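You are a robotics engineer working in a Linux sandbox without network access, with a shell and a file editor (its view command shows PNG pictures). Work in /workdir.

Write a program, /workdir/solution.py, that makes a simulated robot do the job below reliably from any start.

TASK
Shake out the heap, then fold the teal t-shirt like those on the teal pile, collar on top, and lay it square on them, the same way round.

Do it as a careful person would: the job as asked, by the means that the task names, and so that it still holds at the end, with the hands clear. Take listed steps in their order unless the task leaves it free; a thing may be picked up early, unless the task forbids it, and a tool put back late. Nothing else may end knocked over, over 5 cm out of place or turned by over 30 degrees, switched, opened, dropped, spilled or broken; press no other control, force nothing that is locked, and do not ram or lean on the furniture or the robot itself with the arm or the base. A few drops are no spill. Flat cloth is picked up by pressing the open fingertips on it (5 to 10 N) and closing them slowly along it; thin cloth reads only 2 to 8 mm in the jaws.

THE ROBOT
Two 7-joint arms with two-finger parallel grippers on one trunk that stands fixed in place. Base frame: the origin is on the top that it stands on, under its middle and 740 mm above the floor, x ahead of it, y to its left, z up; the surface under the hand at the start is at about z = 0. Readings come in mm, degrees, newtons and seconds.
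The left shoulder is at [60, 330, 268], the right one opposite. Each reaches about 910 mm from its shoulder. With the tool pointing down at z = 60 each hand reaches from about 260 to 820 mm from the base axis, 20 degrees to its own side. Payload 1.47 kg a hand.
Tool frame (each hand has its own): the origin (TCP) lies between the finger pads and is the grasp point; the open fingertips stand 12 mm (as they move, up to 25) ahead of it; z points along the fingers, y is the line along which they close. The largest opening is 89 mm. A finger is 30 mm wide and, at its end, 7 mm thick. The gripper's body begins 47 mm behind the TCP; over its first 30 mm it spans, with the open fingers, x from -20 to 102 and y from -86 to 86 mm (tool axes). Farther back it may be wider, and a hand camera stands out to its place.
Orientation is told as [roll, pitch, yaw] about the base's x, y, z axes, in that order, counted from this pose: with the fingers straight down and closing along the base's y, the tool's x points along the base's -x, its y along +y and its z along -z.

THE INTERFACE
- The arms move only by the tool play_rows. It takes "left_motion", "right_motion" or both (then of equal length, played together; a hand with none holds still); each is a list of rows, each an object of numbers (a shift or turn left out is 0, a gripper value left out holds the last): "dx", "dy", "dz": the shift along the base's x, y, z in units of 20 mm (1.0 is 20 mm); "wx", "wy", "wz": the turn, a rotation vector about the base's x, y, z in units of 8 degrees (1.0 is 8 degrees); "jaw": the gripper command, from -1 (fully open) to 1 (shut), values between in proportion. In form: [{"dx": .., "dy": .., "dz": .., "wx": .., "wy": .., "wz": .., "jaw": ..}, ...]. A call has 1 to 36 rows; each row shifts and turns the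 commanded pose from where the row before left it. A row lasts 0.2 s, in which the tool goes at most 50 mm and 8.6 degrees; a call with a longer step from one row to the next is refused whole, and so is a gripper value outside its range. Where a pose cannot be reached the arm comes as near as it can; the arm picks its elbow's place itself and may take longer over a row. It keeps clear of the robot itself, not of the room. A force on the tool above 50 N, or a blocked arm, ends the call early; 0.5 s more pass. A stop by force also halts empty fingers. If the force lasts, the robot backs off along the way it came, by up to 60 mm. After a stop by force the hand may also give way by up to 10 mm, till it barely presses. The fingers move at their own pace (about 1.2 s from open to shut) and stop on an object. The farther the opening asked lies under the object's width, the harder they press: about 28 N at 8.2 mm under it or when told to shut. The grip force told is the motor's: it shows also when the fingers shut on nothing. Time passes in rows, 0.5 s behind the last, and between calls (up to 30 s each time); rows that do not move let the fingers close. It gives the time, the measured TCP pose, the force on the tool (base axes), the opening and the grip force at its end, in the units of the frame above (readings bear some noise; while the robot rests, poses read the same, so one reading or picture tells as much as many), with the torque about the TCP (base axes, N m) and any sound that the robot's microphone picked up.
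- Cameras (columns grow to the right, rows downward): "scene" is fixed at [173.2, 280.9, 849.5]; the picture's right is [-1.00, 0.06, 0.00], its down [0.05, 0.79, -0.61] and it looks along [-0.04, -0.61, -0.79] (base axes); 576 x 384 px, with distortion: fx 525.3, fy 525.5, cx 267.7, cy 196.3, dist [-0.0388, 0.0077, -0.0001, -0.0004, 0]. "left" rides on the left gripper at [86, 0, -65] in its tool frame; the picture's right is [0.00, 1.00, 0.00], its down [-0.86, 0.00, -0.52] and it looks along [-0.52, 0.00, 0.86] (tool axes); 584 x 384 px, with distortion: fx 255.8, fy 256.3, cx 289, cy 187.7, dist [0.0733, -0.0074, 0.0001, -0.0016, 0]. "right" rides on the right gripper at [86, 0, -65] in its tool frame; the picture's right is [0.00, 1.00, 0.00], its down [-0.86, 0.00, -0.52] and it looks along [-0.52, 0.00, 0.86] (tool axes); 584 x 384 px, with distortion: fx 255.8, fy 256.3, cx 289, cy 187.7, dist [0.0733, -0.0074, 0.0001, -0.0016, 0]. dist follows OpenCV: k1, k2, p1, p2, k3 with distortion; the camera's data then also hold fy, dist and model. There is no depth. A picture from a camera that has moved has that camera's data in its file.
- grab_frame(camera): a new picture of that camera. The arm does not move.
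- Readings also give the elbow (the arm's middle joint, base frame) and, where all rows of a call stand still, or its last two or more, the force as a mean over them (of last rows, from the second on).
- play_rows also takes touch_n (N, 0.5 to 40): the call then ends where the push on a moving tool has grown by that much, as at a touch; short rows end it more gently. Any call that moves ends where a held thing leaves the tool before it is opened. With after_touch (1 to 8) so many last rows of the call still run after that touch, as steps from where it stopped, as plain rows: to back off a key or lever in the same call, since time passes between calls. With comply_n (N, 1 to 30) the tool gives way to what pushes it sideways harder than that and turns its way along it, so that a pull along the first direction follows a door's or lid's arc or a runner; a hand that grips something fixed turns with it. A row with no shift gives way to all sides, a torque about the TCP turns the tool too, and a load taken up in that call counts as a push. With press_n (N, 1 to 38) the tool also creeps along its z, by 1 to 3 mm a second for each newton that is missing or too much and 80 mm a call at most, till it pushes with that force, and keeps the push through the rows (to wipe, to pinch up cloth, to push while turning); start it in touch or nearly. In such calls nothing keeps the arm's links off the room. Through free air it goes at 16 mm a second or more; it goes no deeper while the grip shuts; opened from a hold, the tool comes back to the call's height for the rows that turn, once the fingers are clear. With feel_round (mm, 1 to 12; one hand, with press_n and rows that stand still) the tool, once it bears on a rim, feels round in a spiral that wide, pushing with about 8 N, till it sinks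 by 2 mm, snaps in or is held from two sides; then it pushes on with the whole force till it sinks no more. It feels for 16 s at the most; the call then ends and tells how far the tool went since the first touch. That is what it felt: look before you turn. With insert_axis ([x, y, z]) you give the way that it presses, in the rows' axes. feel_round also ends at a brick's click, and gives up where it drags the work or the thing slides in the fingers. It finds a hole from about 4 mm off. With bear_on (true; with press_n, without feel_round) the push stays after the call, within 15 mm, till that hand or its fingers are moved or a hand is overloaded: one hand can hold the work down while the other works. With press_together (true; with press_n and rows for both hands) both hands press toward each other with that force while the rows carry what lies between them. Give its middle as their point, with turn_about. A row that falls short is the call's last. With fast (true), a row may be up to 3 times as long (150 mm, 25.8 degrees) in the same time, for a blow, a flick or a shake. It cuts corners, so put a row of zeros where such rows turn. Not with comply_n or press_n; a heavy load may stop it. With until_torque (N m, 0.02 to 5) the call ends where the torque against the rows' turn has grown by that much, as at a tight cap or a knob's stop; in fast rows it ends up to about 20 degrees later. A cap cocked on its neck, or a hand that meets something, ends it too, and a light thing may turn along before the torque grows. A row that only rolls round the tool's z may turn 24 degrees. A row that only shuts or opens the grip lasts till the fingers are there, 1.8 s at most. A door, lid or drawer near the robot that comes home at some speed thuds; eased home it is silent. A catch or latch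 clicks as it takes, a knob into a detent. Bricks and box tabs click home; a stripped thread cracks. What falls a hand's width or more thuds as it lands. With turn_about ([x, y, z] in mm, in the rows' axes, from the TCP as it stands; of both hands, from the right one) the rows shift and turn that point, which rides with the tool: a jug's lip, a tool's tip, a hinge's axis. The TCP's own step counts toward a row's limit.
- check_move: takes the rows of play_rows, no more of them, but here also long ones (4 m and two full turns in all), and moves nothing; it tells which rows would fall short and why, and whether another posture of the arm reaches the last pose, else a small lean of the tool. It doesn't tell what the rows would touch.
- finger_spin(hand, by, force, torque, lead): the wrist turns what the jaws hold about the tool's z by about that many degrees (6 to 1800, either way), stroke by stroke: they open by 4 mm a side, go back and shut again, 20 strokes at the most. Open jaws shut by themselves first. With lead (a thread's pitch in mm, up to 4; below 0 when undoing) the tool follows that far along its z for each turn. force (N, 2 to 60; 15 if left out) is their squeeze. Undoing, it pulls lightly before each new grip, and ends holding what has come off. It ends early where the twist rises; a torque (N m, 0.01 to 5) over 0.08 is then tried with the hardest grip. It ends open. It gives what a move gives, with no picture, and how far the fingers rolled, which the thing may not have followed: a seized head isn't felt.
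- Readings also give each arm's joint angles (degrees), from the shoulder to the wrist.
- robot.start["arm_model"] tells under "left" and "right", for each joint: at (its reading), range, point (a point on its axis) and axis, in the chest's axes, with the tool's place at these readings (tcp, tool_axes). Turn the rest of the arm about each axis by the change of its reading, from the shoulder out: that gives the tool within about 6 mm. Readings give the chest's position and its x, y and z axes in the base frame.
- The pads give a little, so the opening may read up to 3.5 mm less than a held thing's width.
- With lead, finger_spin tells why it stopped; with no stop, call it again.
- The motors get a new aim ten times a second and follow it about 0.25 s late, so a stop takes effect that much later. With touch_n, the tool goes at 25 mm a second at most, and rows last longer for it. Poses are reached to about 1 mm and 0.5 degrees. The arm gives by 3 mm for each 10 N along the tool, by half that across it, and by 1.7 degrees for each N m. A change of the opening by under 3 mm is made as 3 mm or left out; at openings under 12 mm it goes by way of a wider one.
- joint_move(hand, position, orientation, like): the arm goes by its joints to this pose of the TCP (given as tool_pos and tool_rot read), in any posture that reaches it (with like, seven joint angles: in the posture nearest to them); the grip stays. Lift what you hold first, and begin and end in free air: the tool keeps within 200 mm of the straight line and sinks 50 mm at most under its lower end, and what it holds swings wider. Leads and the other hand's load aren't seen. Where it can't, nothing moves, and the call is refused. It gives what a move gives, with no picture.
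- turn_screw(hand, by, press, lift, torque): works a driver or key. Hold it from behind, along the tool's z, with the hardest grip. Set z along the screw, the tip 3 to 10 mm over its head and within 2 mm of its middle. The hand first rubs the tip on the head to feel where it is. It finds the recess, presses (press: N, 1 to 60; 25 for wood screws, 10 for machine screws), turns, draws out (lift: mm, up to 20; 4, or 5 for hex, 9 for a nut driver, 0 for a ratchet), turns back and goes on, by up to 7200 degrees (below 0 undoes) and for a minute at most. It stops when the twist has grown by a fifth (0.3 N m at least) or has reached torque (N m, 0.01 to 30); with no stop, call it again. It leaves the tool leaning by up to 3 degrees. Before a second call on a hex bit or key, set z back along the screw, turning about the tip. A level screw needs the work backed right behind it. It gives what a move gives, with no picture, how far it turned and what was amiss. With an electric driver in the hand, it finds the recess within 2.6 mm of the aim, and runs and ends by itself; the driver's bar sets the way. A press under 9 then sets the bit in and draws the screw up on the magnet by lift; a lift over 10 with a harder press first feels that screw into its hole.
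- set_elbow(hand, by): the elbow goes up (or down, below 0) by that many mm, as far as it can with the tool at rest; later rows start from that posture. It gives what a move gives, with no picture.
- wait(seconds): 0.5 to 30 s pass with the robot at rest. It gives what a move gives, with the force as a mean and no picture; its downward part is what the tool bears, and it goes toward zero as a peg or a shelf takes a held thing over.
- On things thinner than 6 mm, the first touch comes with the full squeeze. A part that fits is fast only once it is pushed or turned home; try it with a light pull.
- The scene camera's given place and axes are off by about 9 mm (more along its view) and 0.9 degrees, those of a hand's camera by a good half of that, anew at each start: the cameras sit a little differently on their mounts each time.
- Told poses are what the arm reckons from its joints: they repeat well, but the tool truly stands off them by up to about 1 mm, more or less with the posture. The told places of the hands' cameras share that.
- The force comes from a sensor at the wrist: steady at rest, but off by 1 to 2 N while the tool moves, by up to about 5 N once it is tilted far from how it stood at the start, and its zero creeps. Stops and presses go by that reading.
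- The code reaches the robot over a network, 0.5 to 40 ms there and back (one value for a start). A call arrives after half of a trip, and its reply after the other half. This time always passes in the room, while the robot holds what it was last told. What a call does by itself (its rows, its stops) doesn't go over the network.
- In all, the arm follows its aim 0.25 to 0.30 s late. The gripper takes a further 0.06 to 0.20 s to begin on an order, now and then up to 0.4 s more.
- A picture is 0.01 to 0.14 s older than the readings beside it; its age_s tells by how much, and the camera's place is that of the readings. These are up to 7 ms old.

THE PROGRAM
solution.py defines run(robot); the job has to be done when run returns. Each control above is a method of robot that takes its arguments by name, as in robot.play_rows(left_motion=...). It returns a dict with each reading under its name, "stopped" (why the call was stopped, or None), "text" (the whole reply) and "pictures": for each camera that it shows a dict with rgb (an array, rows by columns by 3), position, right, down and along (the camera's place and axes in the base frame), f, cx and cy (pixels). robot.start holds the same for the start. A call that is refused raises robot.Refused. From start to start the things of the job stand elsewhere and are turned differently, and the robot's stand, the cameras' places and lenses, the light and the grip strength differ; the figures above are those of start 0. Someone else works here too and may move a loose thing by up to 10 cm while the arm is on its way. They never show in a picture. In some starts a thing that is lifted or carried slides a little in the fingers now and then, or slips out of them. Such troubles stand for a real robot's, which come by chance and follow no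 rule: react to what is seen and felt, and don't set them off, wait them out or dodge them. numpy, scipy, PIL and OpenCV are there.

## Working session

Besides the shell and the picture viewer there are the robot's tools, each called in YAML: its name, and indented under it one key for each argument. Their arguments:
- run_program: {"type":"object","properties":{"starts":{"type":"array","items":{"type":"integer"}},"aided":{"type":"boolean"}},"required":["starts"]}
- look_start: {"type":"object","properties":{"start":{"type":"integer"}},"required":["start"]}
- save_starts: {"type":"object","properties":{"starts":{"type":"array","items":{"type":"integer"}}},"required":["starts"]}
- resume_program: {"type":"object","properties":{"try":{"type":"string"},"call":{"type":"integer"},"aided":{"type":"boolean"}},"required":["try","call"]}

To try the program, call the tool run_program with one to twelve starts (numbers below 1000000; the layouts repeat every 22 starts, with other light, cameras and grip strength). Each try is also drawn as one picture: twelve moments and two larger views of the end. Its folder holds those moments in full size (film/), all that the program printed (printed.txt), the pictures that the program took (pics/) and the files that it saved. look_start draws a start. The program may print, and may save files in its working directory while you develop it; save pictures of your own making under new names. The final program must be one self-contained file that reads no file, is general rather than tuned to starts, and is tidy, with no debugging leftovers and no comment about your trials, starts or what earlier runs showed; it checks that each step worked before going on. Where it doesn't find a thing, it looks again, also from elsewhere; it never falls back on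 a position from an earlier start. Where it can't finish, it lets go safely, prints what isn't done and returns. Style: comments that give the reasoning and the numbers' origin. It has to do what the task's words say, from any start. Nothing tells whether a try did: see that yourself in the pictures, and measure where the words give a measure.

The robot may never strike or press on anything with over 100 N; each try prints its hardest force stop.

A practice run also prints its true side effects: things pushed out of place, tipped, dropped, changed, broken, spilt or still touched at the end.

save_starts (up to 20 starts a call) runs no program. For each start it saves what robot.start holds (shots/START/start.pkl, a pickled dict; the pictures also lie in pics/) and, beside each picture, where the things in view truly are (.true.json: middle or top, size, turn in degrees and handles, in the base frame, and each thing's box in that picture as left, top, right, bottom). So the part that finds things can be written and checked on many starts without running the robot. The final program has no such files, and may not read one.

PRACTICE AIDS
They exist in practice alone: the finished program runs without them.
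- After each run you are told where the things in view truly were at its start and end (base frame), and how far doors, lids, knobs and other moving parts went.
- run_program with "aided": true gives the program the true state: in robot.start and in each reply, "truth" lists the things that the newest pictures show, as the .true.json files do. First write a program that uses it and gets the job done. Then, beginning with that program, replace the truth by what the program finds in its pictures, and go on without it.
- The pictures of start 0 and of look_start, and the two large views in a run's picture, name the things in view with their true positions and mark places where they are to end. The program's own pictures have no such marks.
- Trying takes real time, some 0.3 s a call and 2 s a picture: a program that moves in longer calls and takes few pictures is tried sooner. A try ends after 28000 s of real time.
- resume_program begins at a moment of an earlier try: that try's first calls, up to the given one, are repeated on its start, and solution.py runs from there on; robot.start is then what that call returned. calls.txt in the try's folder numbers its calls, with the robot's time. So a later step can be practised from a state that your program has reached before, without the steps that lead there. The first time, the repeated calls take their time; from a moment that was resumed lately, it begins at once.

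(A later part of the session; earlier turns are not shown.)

View /workdir/pics/a.png

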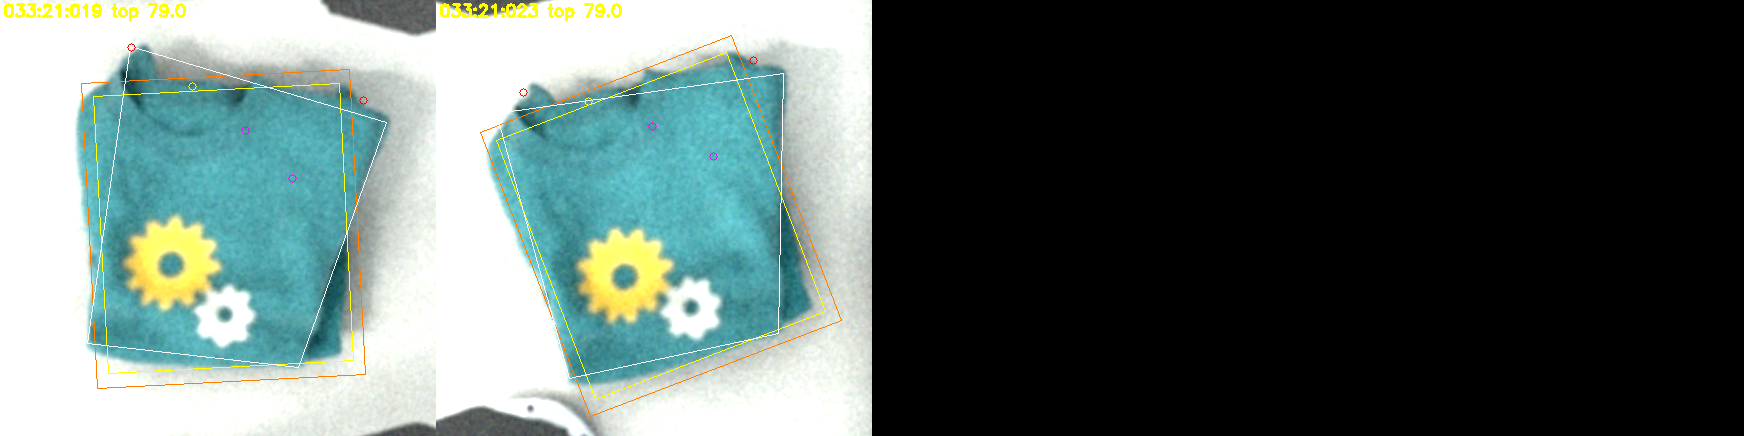

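```bash
cd /workdir; python dev/story.py 025 0,13,16 -s 2.4 -c 6; for s in 0 13 16; do echo == $s; grep '^#\|^look' runs/025_start$s/log.txt | grep -v 'can:\|pinch\|survey\|towel\|pile\|corners' | sed -n '11,200p' | sed 's/^look \([0-9]*\).*/L\1/' | cut -c1-110 | tr '\n' '|' | sed 's/|L/\nL/g' | cut -c1-520; echo; done
```

```text
== 0
L11
L12|# lie area 32 print 0.0|# trail left
L13|# lie area 46 print 0.0|# lay 394.2 350.0 126.19 0.0 False
L14|# lie area 42 print 0.0 [ -2.5   1.2  17.5 -10.6  13.6] 0.542 [[-21, 468], [17, 9]]|# trail left
L15|# lie area 68 print 0.0|# lay 462.4 350.0 126.19 0.0 False
L16|# lie area 114 print 0.0 [ 45.2  93.5 136.5  20.   -2.2] 0.921 [[140, 468], [-257, 109]]|# spot [150. 448.] [174. 242.] [ -7.1 -45.6  12.6] 1.0|# lay 493.02 350.0 126.19 0.0 False
L17|# lie area 115 print 0.0 [275.9  67.8 144.8  14.   -6.5] 0.901 [[-240, 159], [263, 112]]|# spot [150. 448.] [ 455.  -142.1] [11.3  3.8  4.6] 1.0|# spot [-150.  448.] [448. 144.] [ 0.6 -3.3 -1.1] 0.88|# no plan [('right', array([ 455. , -142.1]), 4, 0), ('left', array([448., 144.]), -2, 24)]|# lay 292.2 450.0 90.0 63.81 False
L18|# lie area 112 print 0.0 [273.3 179.7  23.8 -13.2  -0.2] 0.771 [[-169, 57], [138, 40]]|# hold shoulder|# lay 349.1 350.0 126.19 0.0 False
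L19|# lie area 102 print 2072.0 [280.6  13.7 111.2  15.9   5.8] 0.814 [[-173, 241], [247, 144]]|# lay 509.12 350.0 126.19 0.0 False
L20|# lie area 51 print 0.0 [163.1 -32.2  74.1  53.1   7.2] 0.508 [[40, 3], [-123, 468]]|# trail left
L21|# lie area 45 print 0.0|# lay 430.41 350.0 126.19 0.0 False
L22|# lie area 109 print 2284.0 [282.6  55.  125.   20.2   1.6] 0.879 [[-220, 197], [263, 112]]|# spot [150. 448.] [432.7 -75.5] [ -9.9  -8.7 -12.3] 0.86|# spot [-150.  448.] [312. 196.] [-74.4  -7.4  20.7] 0.44|# hold hem|# lay 318.8 450.0 90.0 63.81 False
L23|# lie area 125 print 0.0 [255.8 172.   24.1  34.2   0.1] 0.855 [[-106, 24], [263, 112]]|# hold shoulder|# lay 355.01 386.19 90.0 0.0 True
L24|# lie area 118 print 3300.0
L25
L26|

== 13
L11
L12|# lie area 34 print 0.0|# trail left
L13|# lie area 43 print 0.0|# lay 428.21 350.0 90.0 13.32 False
L14|# lie area 64 print 0.0 [ 46.9   2.2  18.5 -68.3  -2.2] 0.748 [[173, 398], [-180, 63]]|# trail left
L15|# lie area 60 print 0.0|# lay 541.4 350.0 90.0 13.32 False
L16|# lie area 96 print 0.0 [ 41.7  63.6 113.1  -2.9   3.3] 0.852 [[152, 468], [-216, 84]]|# lay 493.81 350.0 90.0 13.32 False
L17|# lie area 115 print 0.0 [266.2  77.4  96.5   1.3  -0.1] 0.921 [[-262, 112], [247, 144]]|# spot [150. 448.] [ 395.8 -165.1] [-0.3 -0.7 -2.5] 1.0|# spot [-150.  448.] [408. 130.] [-5.1 -4.7  1.1] 0.93|# no plan [('right', array([ 395.8, -165.1]), -6, 24), ('left', array([408., 130.]), -3, 0)]|# lay 305.3 450.0 90.0 113.32 False
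L18|# lie area 110 print 0.0 [266.9 173.5  -7.9  -2.3  -0.1] 0.847 [[-149, 45], [180, 64]]|# hold shoulder|# lay 388.12 353.62 90.0 16.93 True
L19|# block <[208. -45.] -86.8 [416. 298.]> fill 0.79 out 39 gear [ 49.3 -44.1] [235 711 276 212 156 241]|# lie area 97 print 1916.0 [ -2.8  62.1  65.3 -57.3  -0.9] 0.817 [[-87, 468], [-57, 0]]|# spot [105.  40.] [ 216. -234.] [-5.   1.9 -3.4] 0.95|# spot [ 91. 448.] [210. 118.] [-55.6 -48.7   3.7] 0.62|# spot [125.  52.] [ 236. -228.] [-4.1  1.  -4. ] 1.0|# spot [150. 448.] [240. 100.] [-55.  -40.    7.2] 0.49|# spot [150. 448.] [240. 100.] [-55.  -40.    7.2] 0.49|# lay 524.0 350.0 90.0 13.32 False
L20|# lie area 69 print 0.0 [ 65.1  94.4   7.5   5.4 -10.3] 0.637 [[173, 410], [-218, 202]]|# trail left
L21|# lie area 44 print 0.0|# lay 502.0 350.0 90.0 13.32 False
L22|# lie area 53 print 0.0 [148.9 -22.7  13.   17.2  11.7] 0.621 [[101, 21], [-171, 468]]|# trail left
L23|# lie area 58 print 0.0|# lay 532.0 350.0 90.0 13.32 False
L24|# lie area 108 print 0.0
L25
L26|

== 16
L11
L12|# lie area 26 print 0.0|# trail left
L13|# lie area 38 print 404.0|# lay 440.3 350.0 90.0 13.42 False
L14|# lie area 108 print 0.0 [131.7  85.   84.7  27.7  -1. ] 0.923 [[263, 112], [-171, 468]]|# lay 479.81 350.0 90.0 13.42 False
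L15|# lie area 109 print 0.0 [289.1  33.1 114.1  38.7 -13.1] 0.876 [[-173, 253], [253, 106]]|# spot [150. 448.] [395.1 -89.7] [1.3 3.9 1.8] 1.0|# spot [-150.  448.] [358. 202.] [-2.8 -1.8  2.2] 0.95|# hold hem|# lay 294.0 450.0 90.0 113.42 False
L16|# lie area 114 print 0.0 [267.6 172.9 -16.6  -3.7  -0.2] 0.881 [[-154, 48], [175, 60]]|# hold shoulder|# lay 366.11 353.62 90.0 17.04 True
L17|# lie area 109 print 376.0 [184.2 101.3  65.6  37.5   0.7] 0.803 [[74, 8], [128, 468]]|# spot [-105.   40.] [248. 216.] [-8.7 -2.5  7.8] 0.87|# spot [-91. 448.] [ 272. -124.] [-37.5  60.3   1.5] 0.66|# spot [-125.   52.] [268.  212.1] [-9.4  0.1  6.1] 0.95|# spot [-150.  448.] [ 280. -122.] [-29.9  61.3  -0. ] 0.51|# trouble the left hand holds no cloth
L18|# lie area 108 print 320.0|# lay 548.6 350.0 90.0 13.42 False
L19|# lie area 72 print 0.0 [224.2 -22.4 101.3  16.  -11.4] 0.7 [[-190, 69], [173, 440]]|# trail left
L20|# lie area 50 print 0.0|# lay 422.11 350.0 90.0 13.42 False
L21|# lie area 112 print 3308.0 [142.3  90.2  76.   33.5  -3.9] 0.905 [[222, 88], [-93, 468]]|# spot [-150.  448.] [  88. -188.] [-37.7  65.7 -31.3] 0.83|# lay 446.31 350.0 90.0 13.42 False
L22|# lie area 116 print 0.0 [271.9  77.   81.3  21.3   1.3] 0.939 [[-253, 133], [261, 117]]|# spot [150. 448.] [ 394. -114.] [-2.7 -0.2 -4.6] 0.93|# spot [-150.  448.] [383.4 179.6] [ 0.9 -6.2 -1.8] 0.95|# hold hem|# lay 296.9 450.0 90.0 113.42 False
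L23|# lie area 117 print 3452.0 [271.6 171.  -18.5  -6.8  -0.1] 0.891 [[-174, 60], [159, 51]]|# hold shoulder|# lay 341.22 350.0 90.0 13.42 False
L24|# lie area 108 print 0.0
L25
L26|
```

View /workdir/pics/a.png

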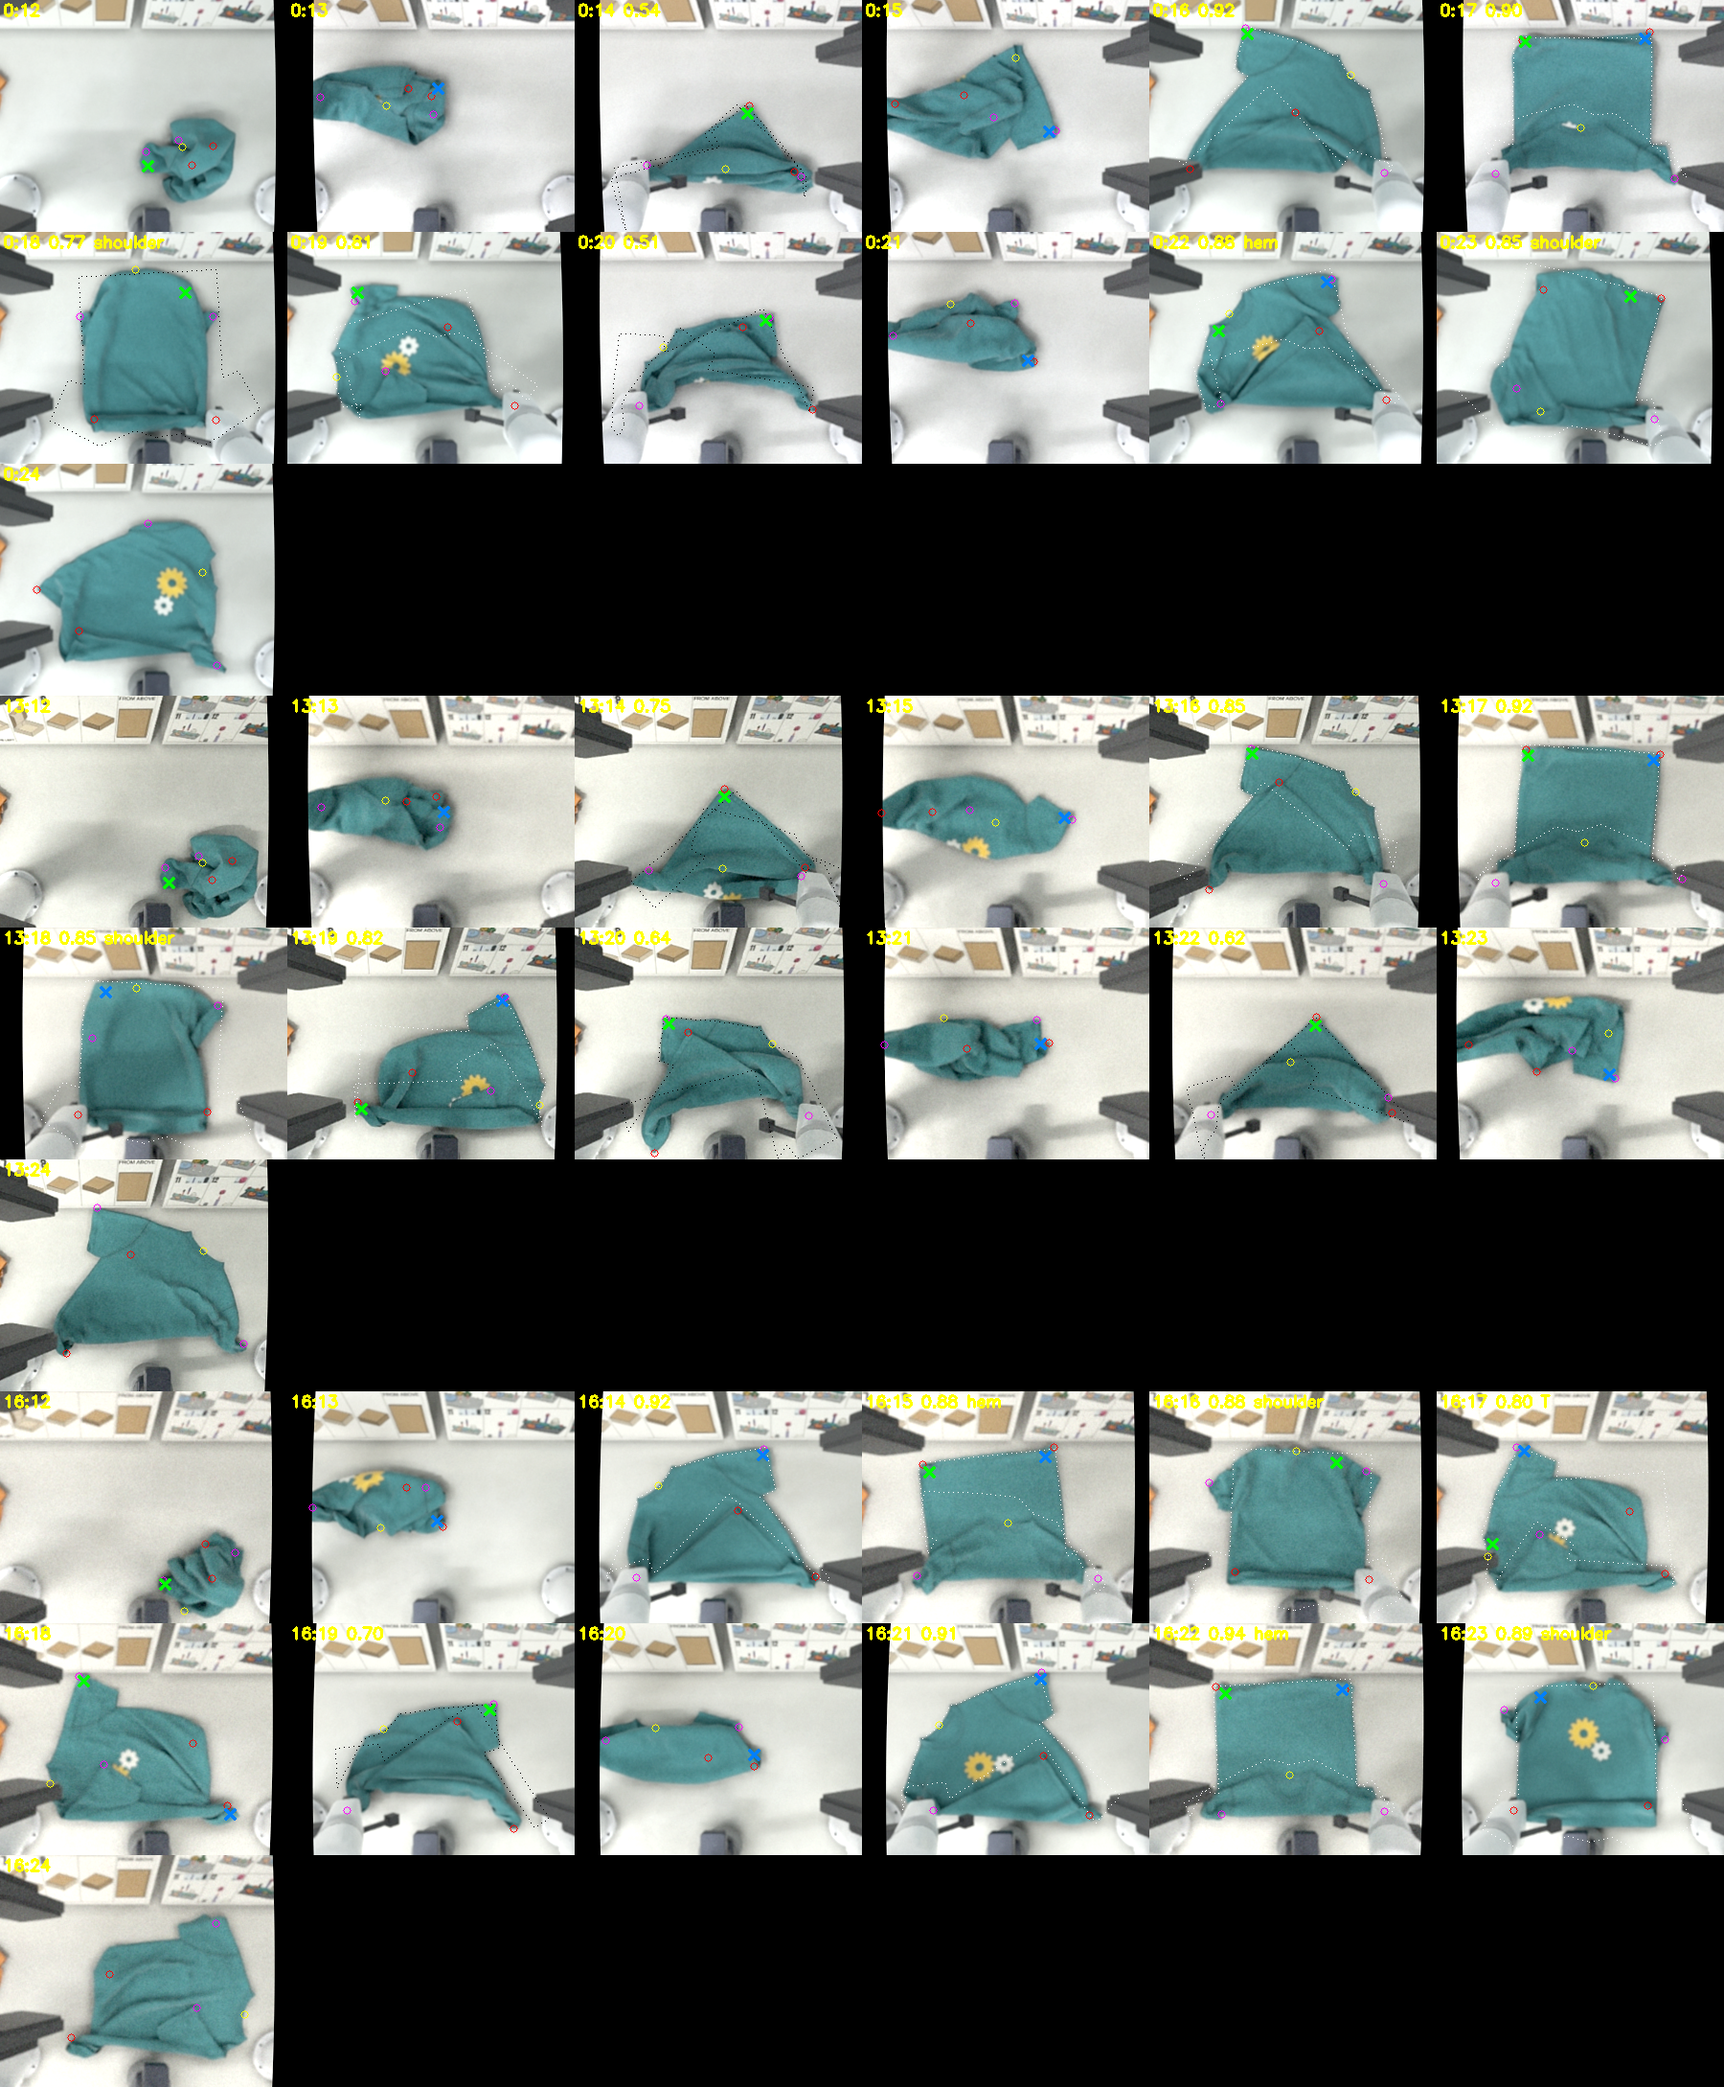

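```bash
cd /workdir/dev; wc -l *.py; cat a_base.py b_view.py
```

```text
  276 a_base.py
  138 b_view.py
  258 c_shape.py
  200 d_cell.py
   39 dbg.py
  508 e_job.py
   14 elbow.py
   10 gaps.py
   28 mock.py
   31 orth.py
   20 sheetv.py
   11 show.py
    5 slab.py
   36 story.py
   41 t_cal.py
   23 t_fit.py
   21 t_mock.py
   10 t_mock2.py
   28 top.py
   43 vis.py
 1740 total
import collections
import itertools

import cv2
import numpy as np
from scipy import ndimage as ndi
from scipy.optimize import least_squares
from scipy.spatial.transform import Rotation

HANDS = ("left", "right")
SIDE = {"left": 1, "right": -1}
OTHER = {"left": "right", "right": "left"}
OPEN = 88.8
DOWN = np.diag([-1.0, 1.0, -1.0])
UP = np.array([0.0, 0.0, 1.0])


def note(*a):
    HOOK[0](*a)


HOOK = [lambda *a: None]


class Trouble(Exception):
    """A step didn't work; the text says which."""


def unit(v):
    v = np.asarray(v, float)
    return v / max(np.linalg.norm(v), 1e-9)


def norm(v):
    return np.linalg.norm(v, axis=-1)


def heading(v):
    return np.degrees(np.arctan2(v[1], v[0]))


def way(angle):
    return np.array([np.cos(np.radians(angle)), np.sin(np.radians(angle))])


def wrap(angle):
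    return (angle + 180.0) % 360.0 - 180.0


def at(xy, z):
    return np.array([xy[0], xy[1], z], float)


def turned(rotvec):
    return Rotation.from_rotvec(rotvec, degrees=True).as_matrix()


def rotation(angle):
    c, s = way(angle)
    return np.array([[c, -s], [s, c]])


class Pose:
    """A tool pose: place, yaw about the vertical (not wrapped, so that a path knows which way the wrist
    winds) and lean, a level vector that says to where and by how many degrees the fingers swing from straight down."""

    def __init__(self, p, yaw, lean=(0.0, 0.0)):
        self.p, self.yaw, self.lean = np.array(p, float), float(yaw), np.array(lean, float)

    def axes(self):
        return turned([self.lean[1], -self.lean[0], 0]) @ turned([0, 0, self.yaw]) @ DOWN

    def but(self, p=None, z=None, yaw=None, lean=None, by=None):
        q = Pose(self.p if p is None else p, self.yaw if yaw is None else yaw, self.lean if lean is None else lean)
        if z is not None:
            q.p[2] = z
        if by is not None:
            q.p += by
        return q

    def spun(self, yaw):
        """The same pose turned about the vertical, lean and all."""
        return Pose(self.p, yaw, rotation(yaw - self.yaw) @ self.lean)

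    def back(self, distance):
        return self.but(by=-distance * self.axes()[:, 2])

    def points(self, in_tool):
        return self.p + np.asarray(in_tool, float) @ self.axes().T

    def toward(self, other, s):
        return Pose(self.p + s * (other.p - self.p), self.yaw + s * (other.yaw - self.yaw),
                    self.lean + s * (other.lean - self.lean))

    @staticmethod
    def of(p, axes, near_yaw):
        z = axes[:, 2]
        lean = unit(z[:2]) * np.degrees(np.arccos(np.clip(-z[2], -1, 1)))
        y = (turned([-lean[1], lean[0], 0]) @ axes)[:, 1]
        return Pose(p, near_yaw + wrap(heading(y) - 90 - near_yaw), lean)

    def __repr__(self):
        return f"<{np.round(self.p)} {self.yaw:.0f} {np.round(self.lean)}>"


def jaw(gap):
    return float(np.clip(1 - 2 * gap / OPEN, -1, 1))


def row(a, b):
    turn = Rotation.from_matrix(b.axes() @ a.axes().T).as_rotvec(degrees=True)
    return dict(zip(("dx", "dy", "dz", "wx", "wy", "wz"), map(float, np.r_[(b.p - a.p) / 20, turn / 8])))


def between(paths, step, turn_step):
    """Cuts the hands' paths (lists of poses, the n-th of each at the same moment) into even steps."""
    def count(a, b):
        turn = max(np.hypot(b.yaw - a.yaw, norm(b.lean - a.lean)),
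                   np.degrees(Rotation.from_matrix(b.axes() @ a.axes().T).magnitude()))
        return int(max(1, np.ceil(norm(b.p - a.p) / step), np.ceil(turn / turn_step)))

    counts = np.max([[count(a, b) for a, b in zip(p, p[1:])] for p in paths.values()], axis=0)
    return {h: p[:1] + [a.toward(b, (i + 1) / n) for a, b, n in zip(p, p[1:], counts) for i in range(n)]
            for h, p in paths.items()}


class Chain:
    """One arm's kinematics, from the model in robot.start."""

    def __init__(self, model, chest):
        self.zero = np.array(model["at"])
        self.axis = np.array([unit(a) for a in model["axis"]])
        self.point = np.array(model["point"]) + chest
        self.tcp = np.array(model["tcp"]) + chest
        self.tool = np.array(model["tool_axes"]).T
        self.range = np.array(model["range"])
        self.foot = self.point[0, :2]

    def forward(self, q):
        turn, shift, axes, points = np.eye(3), np.zeros(3), [], []
        for a, p, r in zip(self.axis, self.point, turned(self.axis * (q - self.zero)[:, None])):
            axes.append(turn @ a)
            points.append(turn @ p + shift)
            shift, turn = shift + turn @ (p - r @ p), turn @ r
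        return turn @ self.tcp + shift, turn @ self.tool, np.array(axes), np.array(points)

    def inverse(self, pose):
        """Joint angles with the elbow up and the upper arm untwisted."""
        sense = self.axis[0, 2]
        bearing = heading(pose.p[:2] - self.foot)
        q = np.array([sense * bearing, -20, 0, 120, 0, 80, -sense * wrap(pose.yaw - bearing - 180)])
        for _ in range(60):
            p, axes, spin, points = self.forward(q)
            miss = np.r_[pose.p - p, 200 * Rotation.from_matrix(pose.axes() @ axes.T).as_rotvec(), -50 * np.radians(q[2])]
            jac = np.vstack([np.cross(spin, p - points).T, 200 * spin.T, 50 * np.eye(7)[2]])
            step = np.linalg.solve(jac.T @ jac + 50 * np.eye(7), jac.T @ miss)
            q = np.clip(q + np.degrees(step * min(1, 0.25 / np.abs(step).max())), *self.range.T)
        return q


# The hand as balls (x, y, z, radius in the tool's axes): knuckles, camera, motor, flange, wrist.
BALLS = np.array([[0, 0, -10, 25], [0, 42, -68, 34], [0, -42, -68, 34], [72, 0, -72, 34], [0, 0, -120, 52],
                  [0, 0, -190, 50], [0, 0, -265, 60.0]])


def hands_apart(a, b):
    centres = [pose.points(BALLS[:, :3]) for pose in (a, b)]
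    return (norm(centres[0][:, None] - centres[1]) - BALLS[:, 3] - BALLS[:, 3:]).min()


class Arms:
    """Moves the two hands and keeps the poses that they were last told."""

    def __init__(self, robot):
        self.robot, self.reply = robot, robot.start
        chest = np.array(robot.start["chest position"])
        self.chain = {h: Chain(robot.start["arm_model"][h], chest) for h in HANDS}
        self.foot = {h: self.chain[h].foot for h in HANDS}
        self.pose = {}
        for h in HANDS:
            self.pose[h] = self.measured(h)

    def measured(self, hand):
        p = np.array(self.reply[hand + "_tool_pos"])
        axes = Rotation.from_euler("xyz", self.reply[hand + "_tool_rot"], degrees=True).as_matrix() @ DOWN
        near = self.pose[hand].yaw if hand in self.pose else 0.0
        return Pose.of(p, axes, near)

    def gap(self, hand):
        return self.reply[hand + "_finger_gap"]

    def force(self, hand):
        return np.array(self.reply[hand + "_contact_force"])

    def play(self, rows, **options):
        self.reply = self.robot.play_rows(**{h + "_motion": r for h, r in rows.items()}, **options)
        note("play", self, len(next(iter(rows.values()))), options)
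        if self.reply["stopped"] or "press_n" in options or "out of reach" in self.reply["text"]:
            self.pose.update({h: self.measured(h) for h in rows})
            return False
        return True

    def from_here(self, paths):
        return {h: [self.pose[h]] + (p if isinstance(p, list) else [p]) for h, p in paths.items()}

    def wound(self, hand, pose):
        """About how far the last joint stands from the middle of its range at a pose."""
        return pose.yaw - heading(pose.p[:2] - self.foot[hand]) - 180 * SIDE[hand]

    def can(self, paths):
        """Whether the arms reach all of these paths; None where the wrists or the hands' nearness rule them out."""
        paths = self.from_here(paths)
        if any(abs(self.wound(h, pose)) > 170 for h, path in paths.items() for pose in path[1:]):
            note("can: wrist")
            return None
        fine = between(paths, 40, 15)
        count = len(next(iter(fine.values())))
        pairs = zip(*(fine.get(h, [self.pose[h]] * count) for h in HANDS))
        if min(hands_apart(a, b) for a, b in pairs) < min(12, hands_apart(*self.pose.values())):
            note("can: hands too near")
            return None
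        long = between(paths, 400, 70)
        rows = {h + "_motion": [row(a, b) for a, b in zip(p, p[1:])][:36] for h, p in long.items()}
        try:
            text = self.robot.check_move(**rows)["text"]
        except self.robot.Refused as why:
            note("can: refused", why)
            return False
        if "short" in text:
            note("can:", text[:150])
        return "short" not in text

    def move(self, paths, gaps=None, step=45.0, **options):
        """Plays lists of poses; says whether the hands got to the end."""
        stops = between(self.from_here(paths), step, 8.0)
        rows = {h: [row(a, b) for a, b in zip(p, p[1:])] for h, p in stops.items()}
        for h, gap in (gaps or {}).items():
            rows[h][:3][-1]["jaw"] = jaw(gap)
        total = len(next(iter(rows.values())))
        for i in range(0, total, 36):
            goals = {h: stops[h][min(i + 36, total)] for h in rows}
            self.pose.update(goals)
            if not self.play({h: r[i:i + 36] for h, r in rows.items()}, **options):
                for h in rows:
                    nearest = min(stops[h][i:i + 37], key=lambda s: norm(s.p - self.pose[h].p) + abs(wrap(s.yaw - self.pose[h].yaw)))
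                    self.pose[h].yaw = nearest.yaw + wrap(self.pose[h].yaw - nearest.yaw)
                if self.reply["stopped"] or max(norm(self.pose[h].p - goals[h].p) for h in rows) > 8:
                    return False
        return True

    def go(self, paths, gaps=None, step=45.0):
        if not self.move(paths, gaps, step):
            raise Trouble("a move ended early: " + (self.reply["stopped"] or "out of reach"))

    def swing(self, hand, pose):
        """Goes by the joints into a posture with the elbow up."""
        like = self.chain[hand].inverse(pose)
        angles = Rotation.from_matrix(pose.axes() @ DOWN).as_euler("xyz", degrees=True)
        try:
            self.reply = self.robot.joint_move(hand=hand, position=pose.p.tolist(), orientation=angles.tolist(),
                                               like=like.tolist())
        except self.robot.Refused as why:
            note("refused", hand, pose, why)
            return self.move({hand: pose})
        self.pose[hand] = pose
        self.pose[hand] = self.measured(hand)
        note("swing", self, np.round(like))
        return not self.reply["stopped"]

    def untwist(self, hand):
        """Rows let the elbow creep sideways, toward the wall; this sets it upright again."""
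        if abs(self.reply[hand + "_joint angles"][2]) > 10:
            self.swing(hand, self.pose[hand])

    def fingers(self, gaps):
        self.play({h: [{"jaw": jaw(g)}] for h, g in gaps.items()})
from a_base import *

CELL = 2.0
MAP_X, MAP_Y = np.meshgrid(np.arange(-160, 700, CELL), np.arange(-800, 640, CELL), indexing="ij")


class View:
    """A picture with its camera, whose place and axes are put right by the mount's measured error."""

    def __init__(self, picture, mount=np.zeros(6)):
        self.rgb = np.asarray(picture["rgb"])
        told = np.array([picture["right"], picture["down"], picture["along"]], float)
        self.at = np.array(picture["position"], float) + mount[3:] @ told
        self.axes = turned(mount[:3]).T @ told
        self.lens = np.array([[picture["f"], 0, picture["cx"]], [0, picture.get("fy", picture["f"]), picture["cy"]], [0, 0, 1.0]])
        self.dist = np.array(picture.get("dist", np.zeros(5)), float)
        self.smooth = cv2.GaussianBlur(self.rgb.astype(np.float32), (0, 0), 0.7)

    def pixel(self, points):
        c = (np.asarray(points, float) - self.at) @ self.axes.T
        depth = np.maximum(c[..., 2], 1e-3)
        x, y = c[..., 0] / depth, c[..., 1] / depth
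        k1, k2, p1, p2, k3 = self.dist
        r2 = np.minimum(x * x + y * y, 3.0)
        grow = 1 + r2 * (k1 + r2 * (k2 + r2 * k3))
        u = x * grow + 2 * p1 * x * y + p2 * (r2 + 2 * x * x)
        v = y * grow + p1 * (r2 + 2 * y * y) + 2 * p2 * x * y
        return np.stack([u * self.lens[0, 0] + self.lens[0, 2], v * self.lens[1, 1] + self.lens[1, 2]], -1)

    def rays(self, pixels):
        """The pixels' directions in the camera's axes."""
        flat = cv2.undistortPoints(np.asarray(pixels, float).reshape(-1, 1, 2), self.lens, self.dist).reshape(-1, 2)
        return np.c_[flat, np.ones(len(flat))]

    def plan(self, z):
        """The picture as a map of the level z; black where it shows nothing."""
        uv = self.pixel(np.dstack([MAP_X, MAP_Y, np.full(MAP_X.shape, z)])).astype(np.float32)
        return cv2.remap(self.smooth, uv[..., 0], uv[..., 1], cv2.INTER_LINEAR)


def teal(plan):
    red, green = plan[..., 0], plan[..., 1]
    return (green - red) / (green + red + 20) > 0.2


def orange(plan):
    red, green = plan[..., 0], plan[..., 1]
    return (red - green) / (green + red + 20) > 0.15


def yellow(plan):
    green, blue = plan[..., 1], plan[..., 2]
    return ((green - blue) / (green + blue + 20) > 0.2) & ~orange(plan) & ~teal(plan)


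def shirts(plan):
    """Teal cloth with its print, which in places comes within a few mm of a fold."""
    cloth = teal(plan)
    print_ = yellow(plan) & ndi.binary_dilation(cloth, iterations=12)
    near_print = ndi.binary_dilation(ndi.binary_opening(print_), iterations=42)
    bridged = cv2.morphologyEx(cloth.astype(np.uint8), cv2.MORPH_CLOSE, cv2.getStructuringElement(cv2.MORPH_ELLIPSE, (31, 31)))
    return cloth | print_ | (near_print & (bridged > 0))


def cells(xy):
    return (np.asarray(xy, float) - [MAP_X[0, 0], MAP_Y[0, 0]]) / CELL


def places(mask):
    return np.c_[MAP_X[mask], MAP_Y[mask]]


def disc(centre, radius):
    return np.hypot(MAP_X - centre[0], MAP_Y - centre[1]) < radius


def patches(mask, least):
    """The mask's connected parts of at least so many square mm, the largest first, with their holes filled."""
    labels, n = ndi.label(ndi.binary_opening(mask))
    sizes = np.bincount(labels.ravel())[1:] * CELL ** 2
    return [ndi.binary_fill_holes(labels == i + 1) for i in np.argsort(-sizes) if sizes[i] >= least]


def outline(mask):
    rings = cv2.findContours(mask.astype(np.uint8), cv2.RETR_EXTERNAL, cv2.CHAIN_APPROX_NONE)[0]
    return max(rings, key=len)[:, 0, ::-1] * CELL + [MAP_X[0, 0], MAP_Y[0, 0]]


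def drawn(polygon, shape=MAP_X.shape):
    """A polygon, given in cells, as a mask."""
    canvas = np.zeros(shape, np.uint8)
    return cv2.fillPoly(canvas, [np.round(polygon[:, ::-1] * 16).astype(np.int32)], 1, shift=4) > 0


def read(field, xy):
    return ndi.map_coordinates(field.astype(np.float32, copy=False), cells(np.atleast_2d(xy)).T, order=1, mode="nearest", output=float)


def inside_by(mask):
    """Distance from a mask's edge in mm, above 0 within it."""
    mask = mask.astype(np.uint8)
    inner, outer = (cv2.distanceTransform(m, cv2.DIST_L2, 5) for m in (mask, 1 - mask))
    return cv2.GaussianBlur(CELL * (inner - outer - (mask - np.float32(0.5))), (0, 0), 1)


def mount_error(pictures):
    """How a hand's camera is turned and shifted on its mount, and the points that its pictures share."""
    views = [View(p) for p in pictures]
    sift, marks = cv2.SIFT_create(contrastThreshold=0.02, enable_precise_upscale=True), []
    for view in views:
        grey = cv2.normalize(cv2.cvtColor(view.rgb, cv2.COLOR_RGB2GRAY), None, 0, 255, cv2.NORM_MINMAX)
        keys, looks = sift.detectAndCompute(grey, None)
        pixels = np.array([k.pt for k in keys])
        marks.append((pixels, view.rays(pixels), np.sqrt(looks / looks.sum(1, keepdims=True))))
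    pairs = [(i, j, *marks[i][1][m.queryIdx], *marks[j][1][m.trainIdx])
             for i, j in itertools.combinations(range(len(views)), 2)
             for m, second in cv2.BFMatcher().knnMatch(marks[i][2], marks[j][2], k=2)
             if m.distance < 0.75 * second.distance and norm(marks[i][0][m.queryIdx] - marks[j][0][m.trainIdx]) > 6]
    pairs = np.array(pairs).reshape(-1, 8)
    first, second = pairs[:, :2].astype(int).T
    eyes, axes = np.array([v.at for v in views]), np.array([v.axes for v in views])

    def meeting(mount):
        eye = eyes + mount[3:] @ axes
        a, b = (np.einsum("ni,nij->nj", rays @ turned(mount[:3]).T, axes[k])
                for rays, k in ((pairs[:, 2:5], first), (pairs[:, 5:], second)))
        normal, base = np.cross(a, b), eye[second] - eye[first]
        size = norm(normal) + 1e-9
        distance = (np.cross(base, b) * normal).sum(1) / size ** 2
        return (base * normal).sum(1) / size, eye[first] + distance[:, None] * a, distance, size

    mount = np.zeros(6)
    miss, _, distance, _ = meeting(mount)
    sound = (np.abs(miss) < 40) & (distance > 150) & (distance < 1000)
    for scale in (8, 2, 0.7):
        mount = least_squares(lambda m: np.r_[meeting(m)[0][sound], 2 * m[:3], 0.3 * m[3:]], mount, loss="cauchy", f_scale=scale).x
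    miss, points, _, size = meeting(mount)
    return mount, points[sound & (np.abs(miss) < 1.5) & (size > 0.2)]
```

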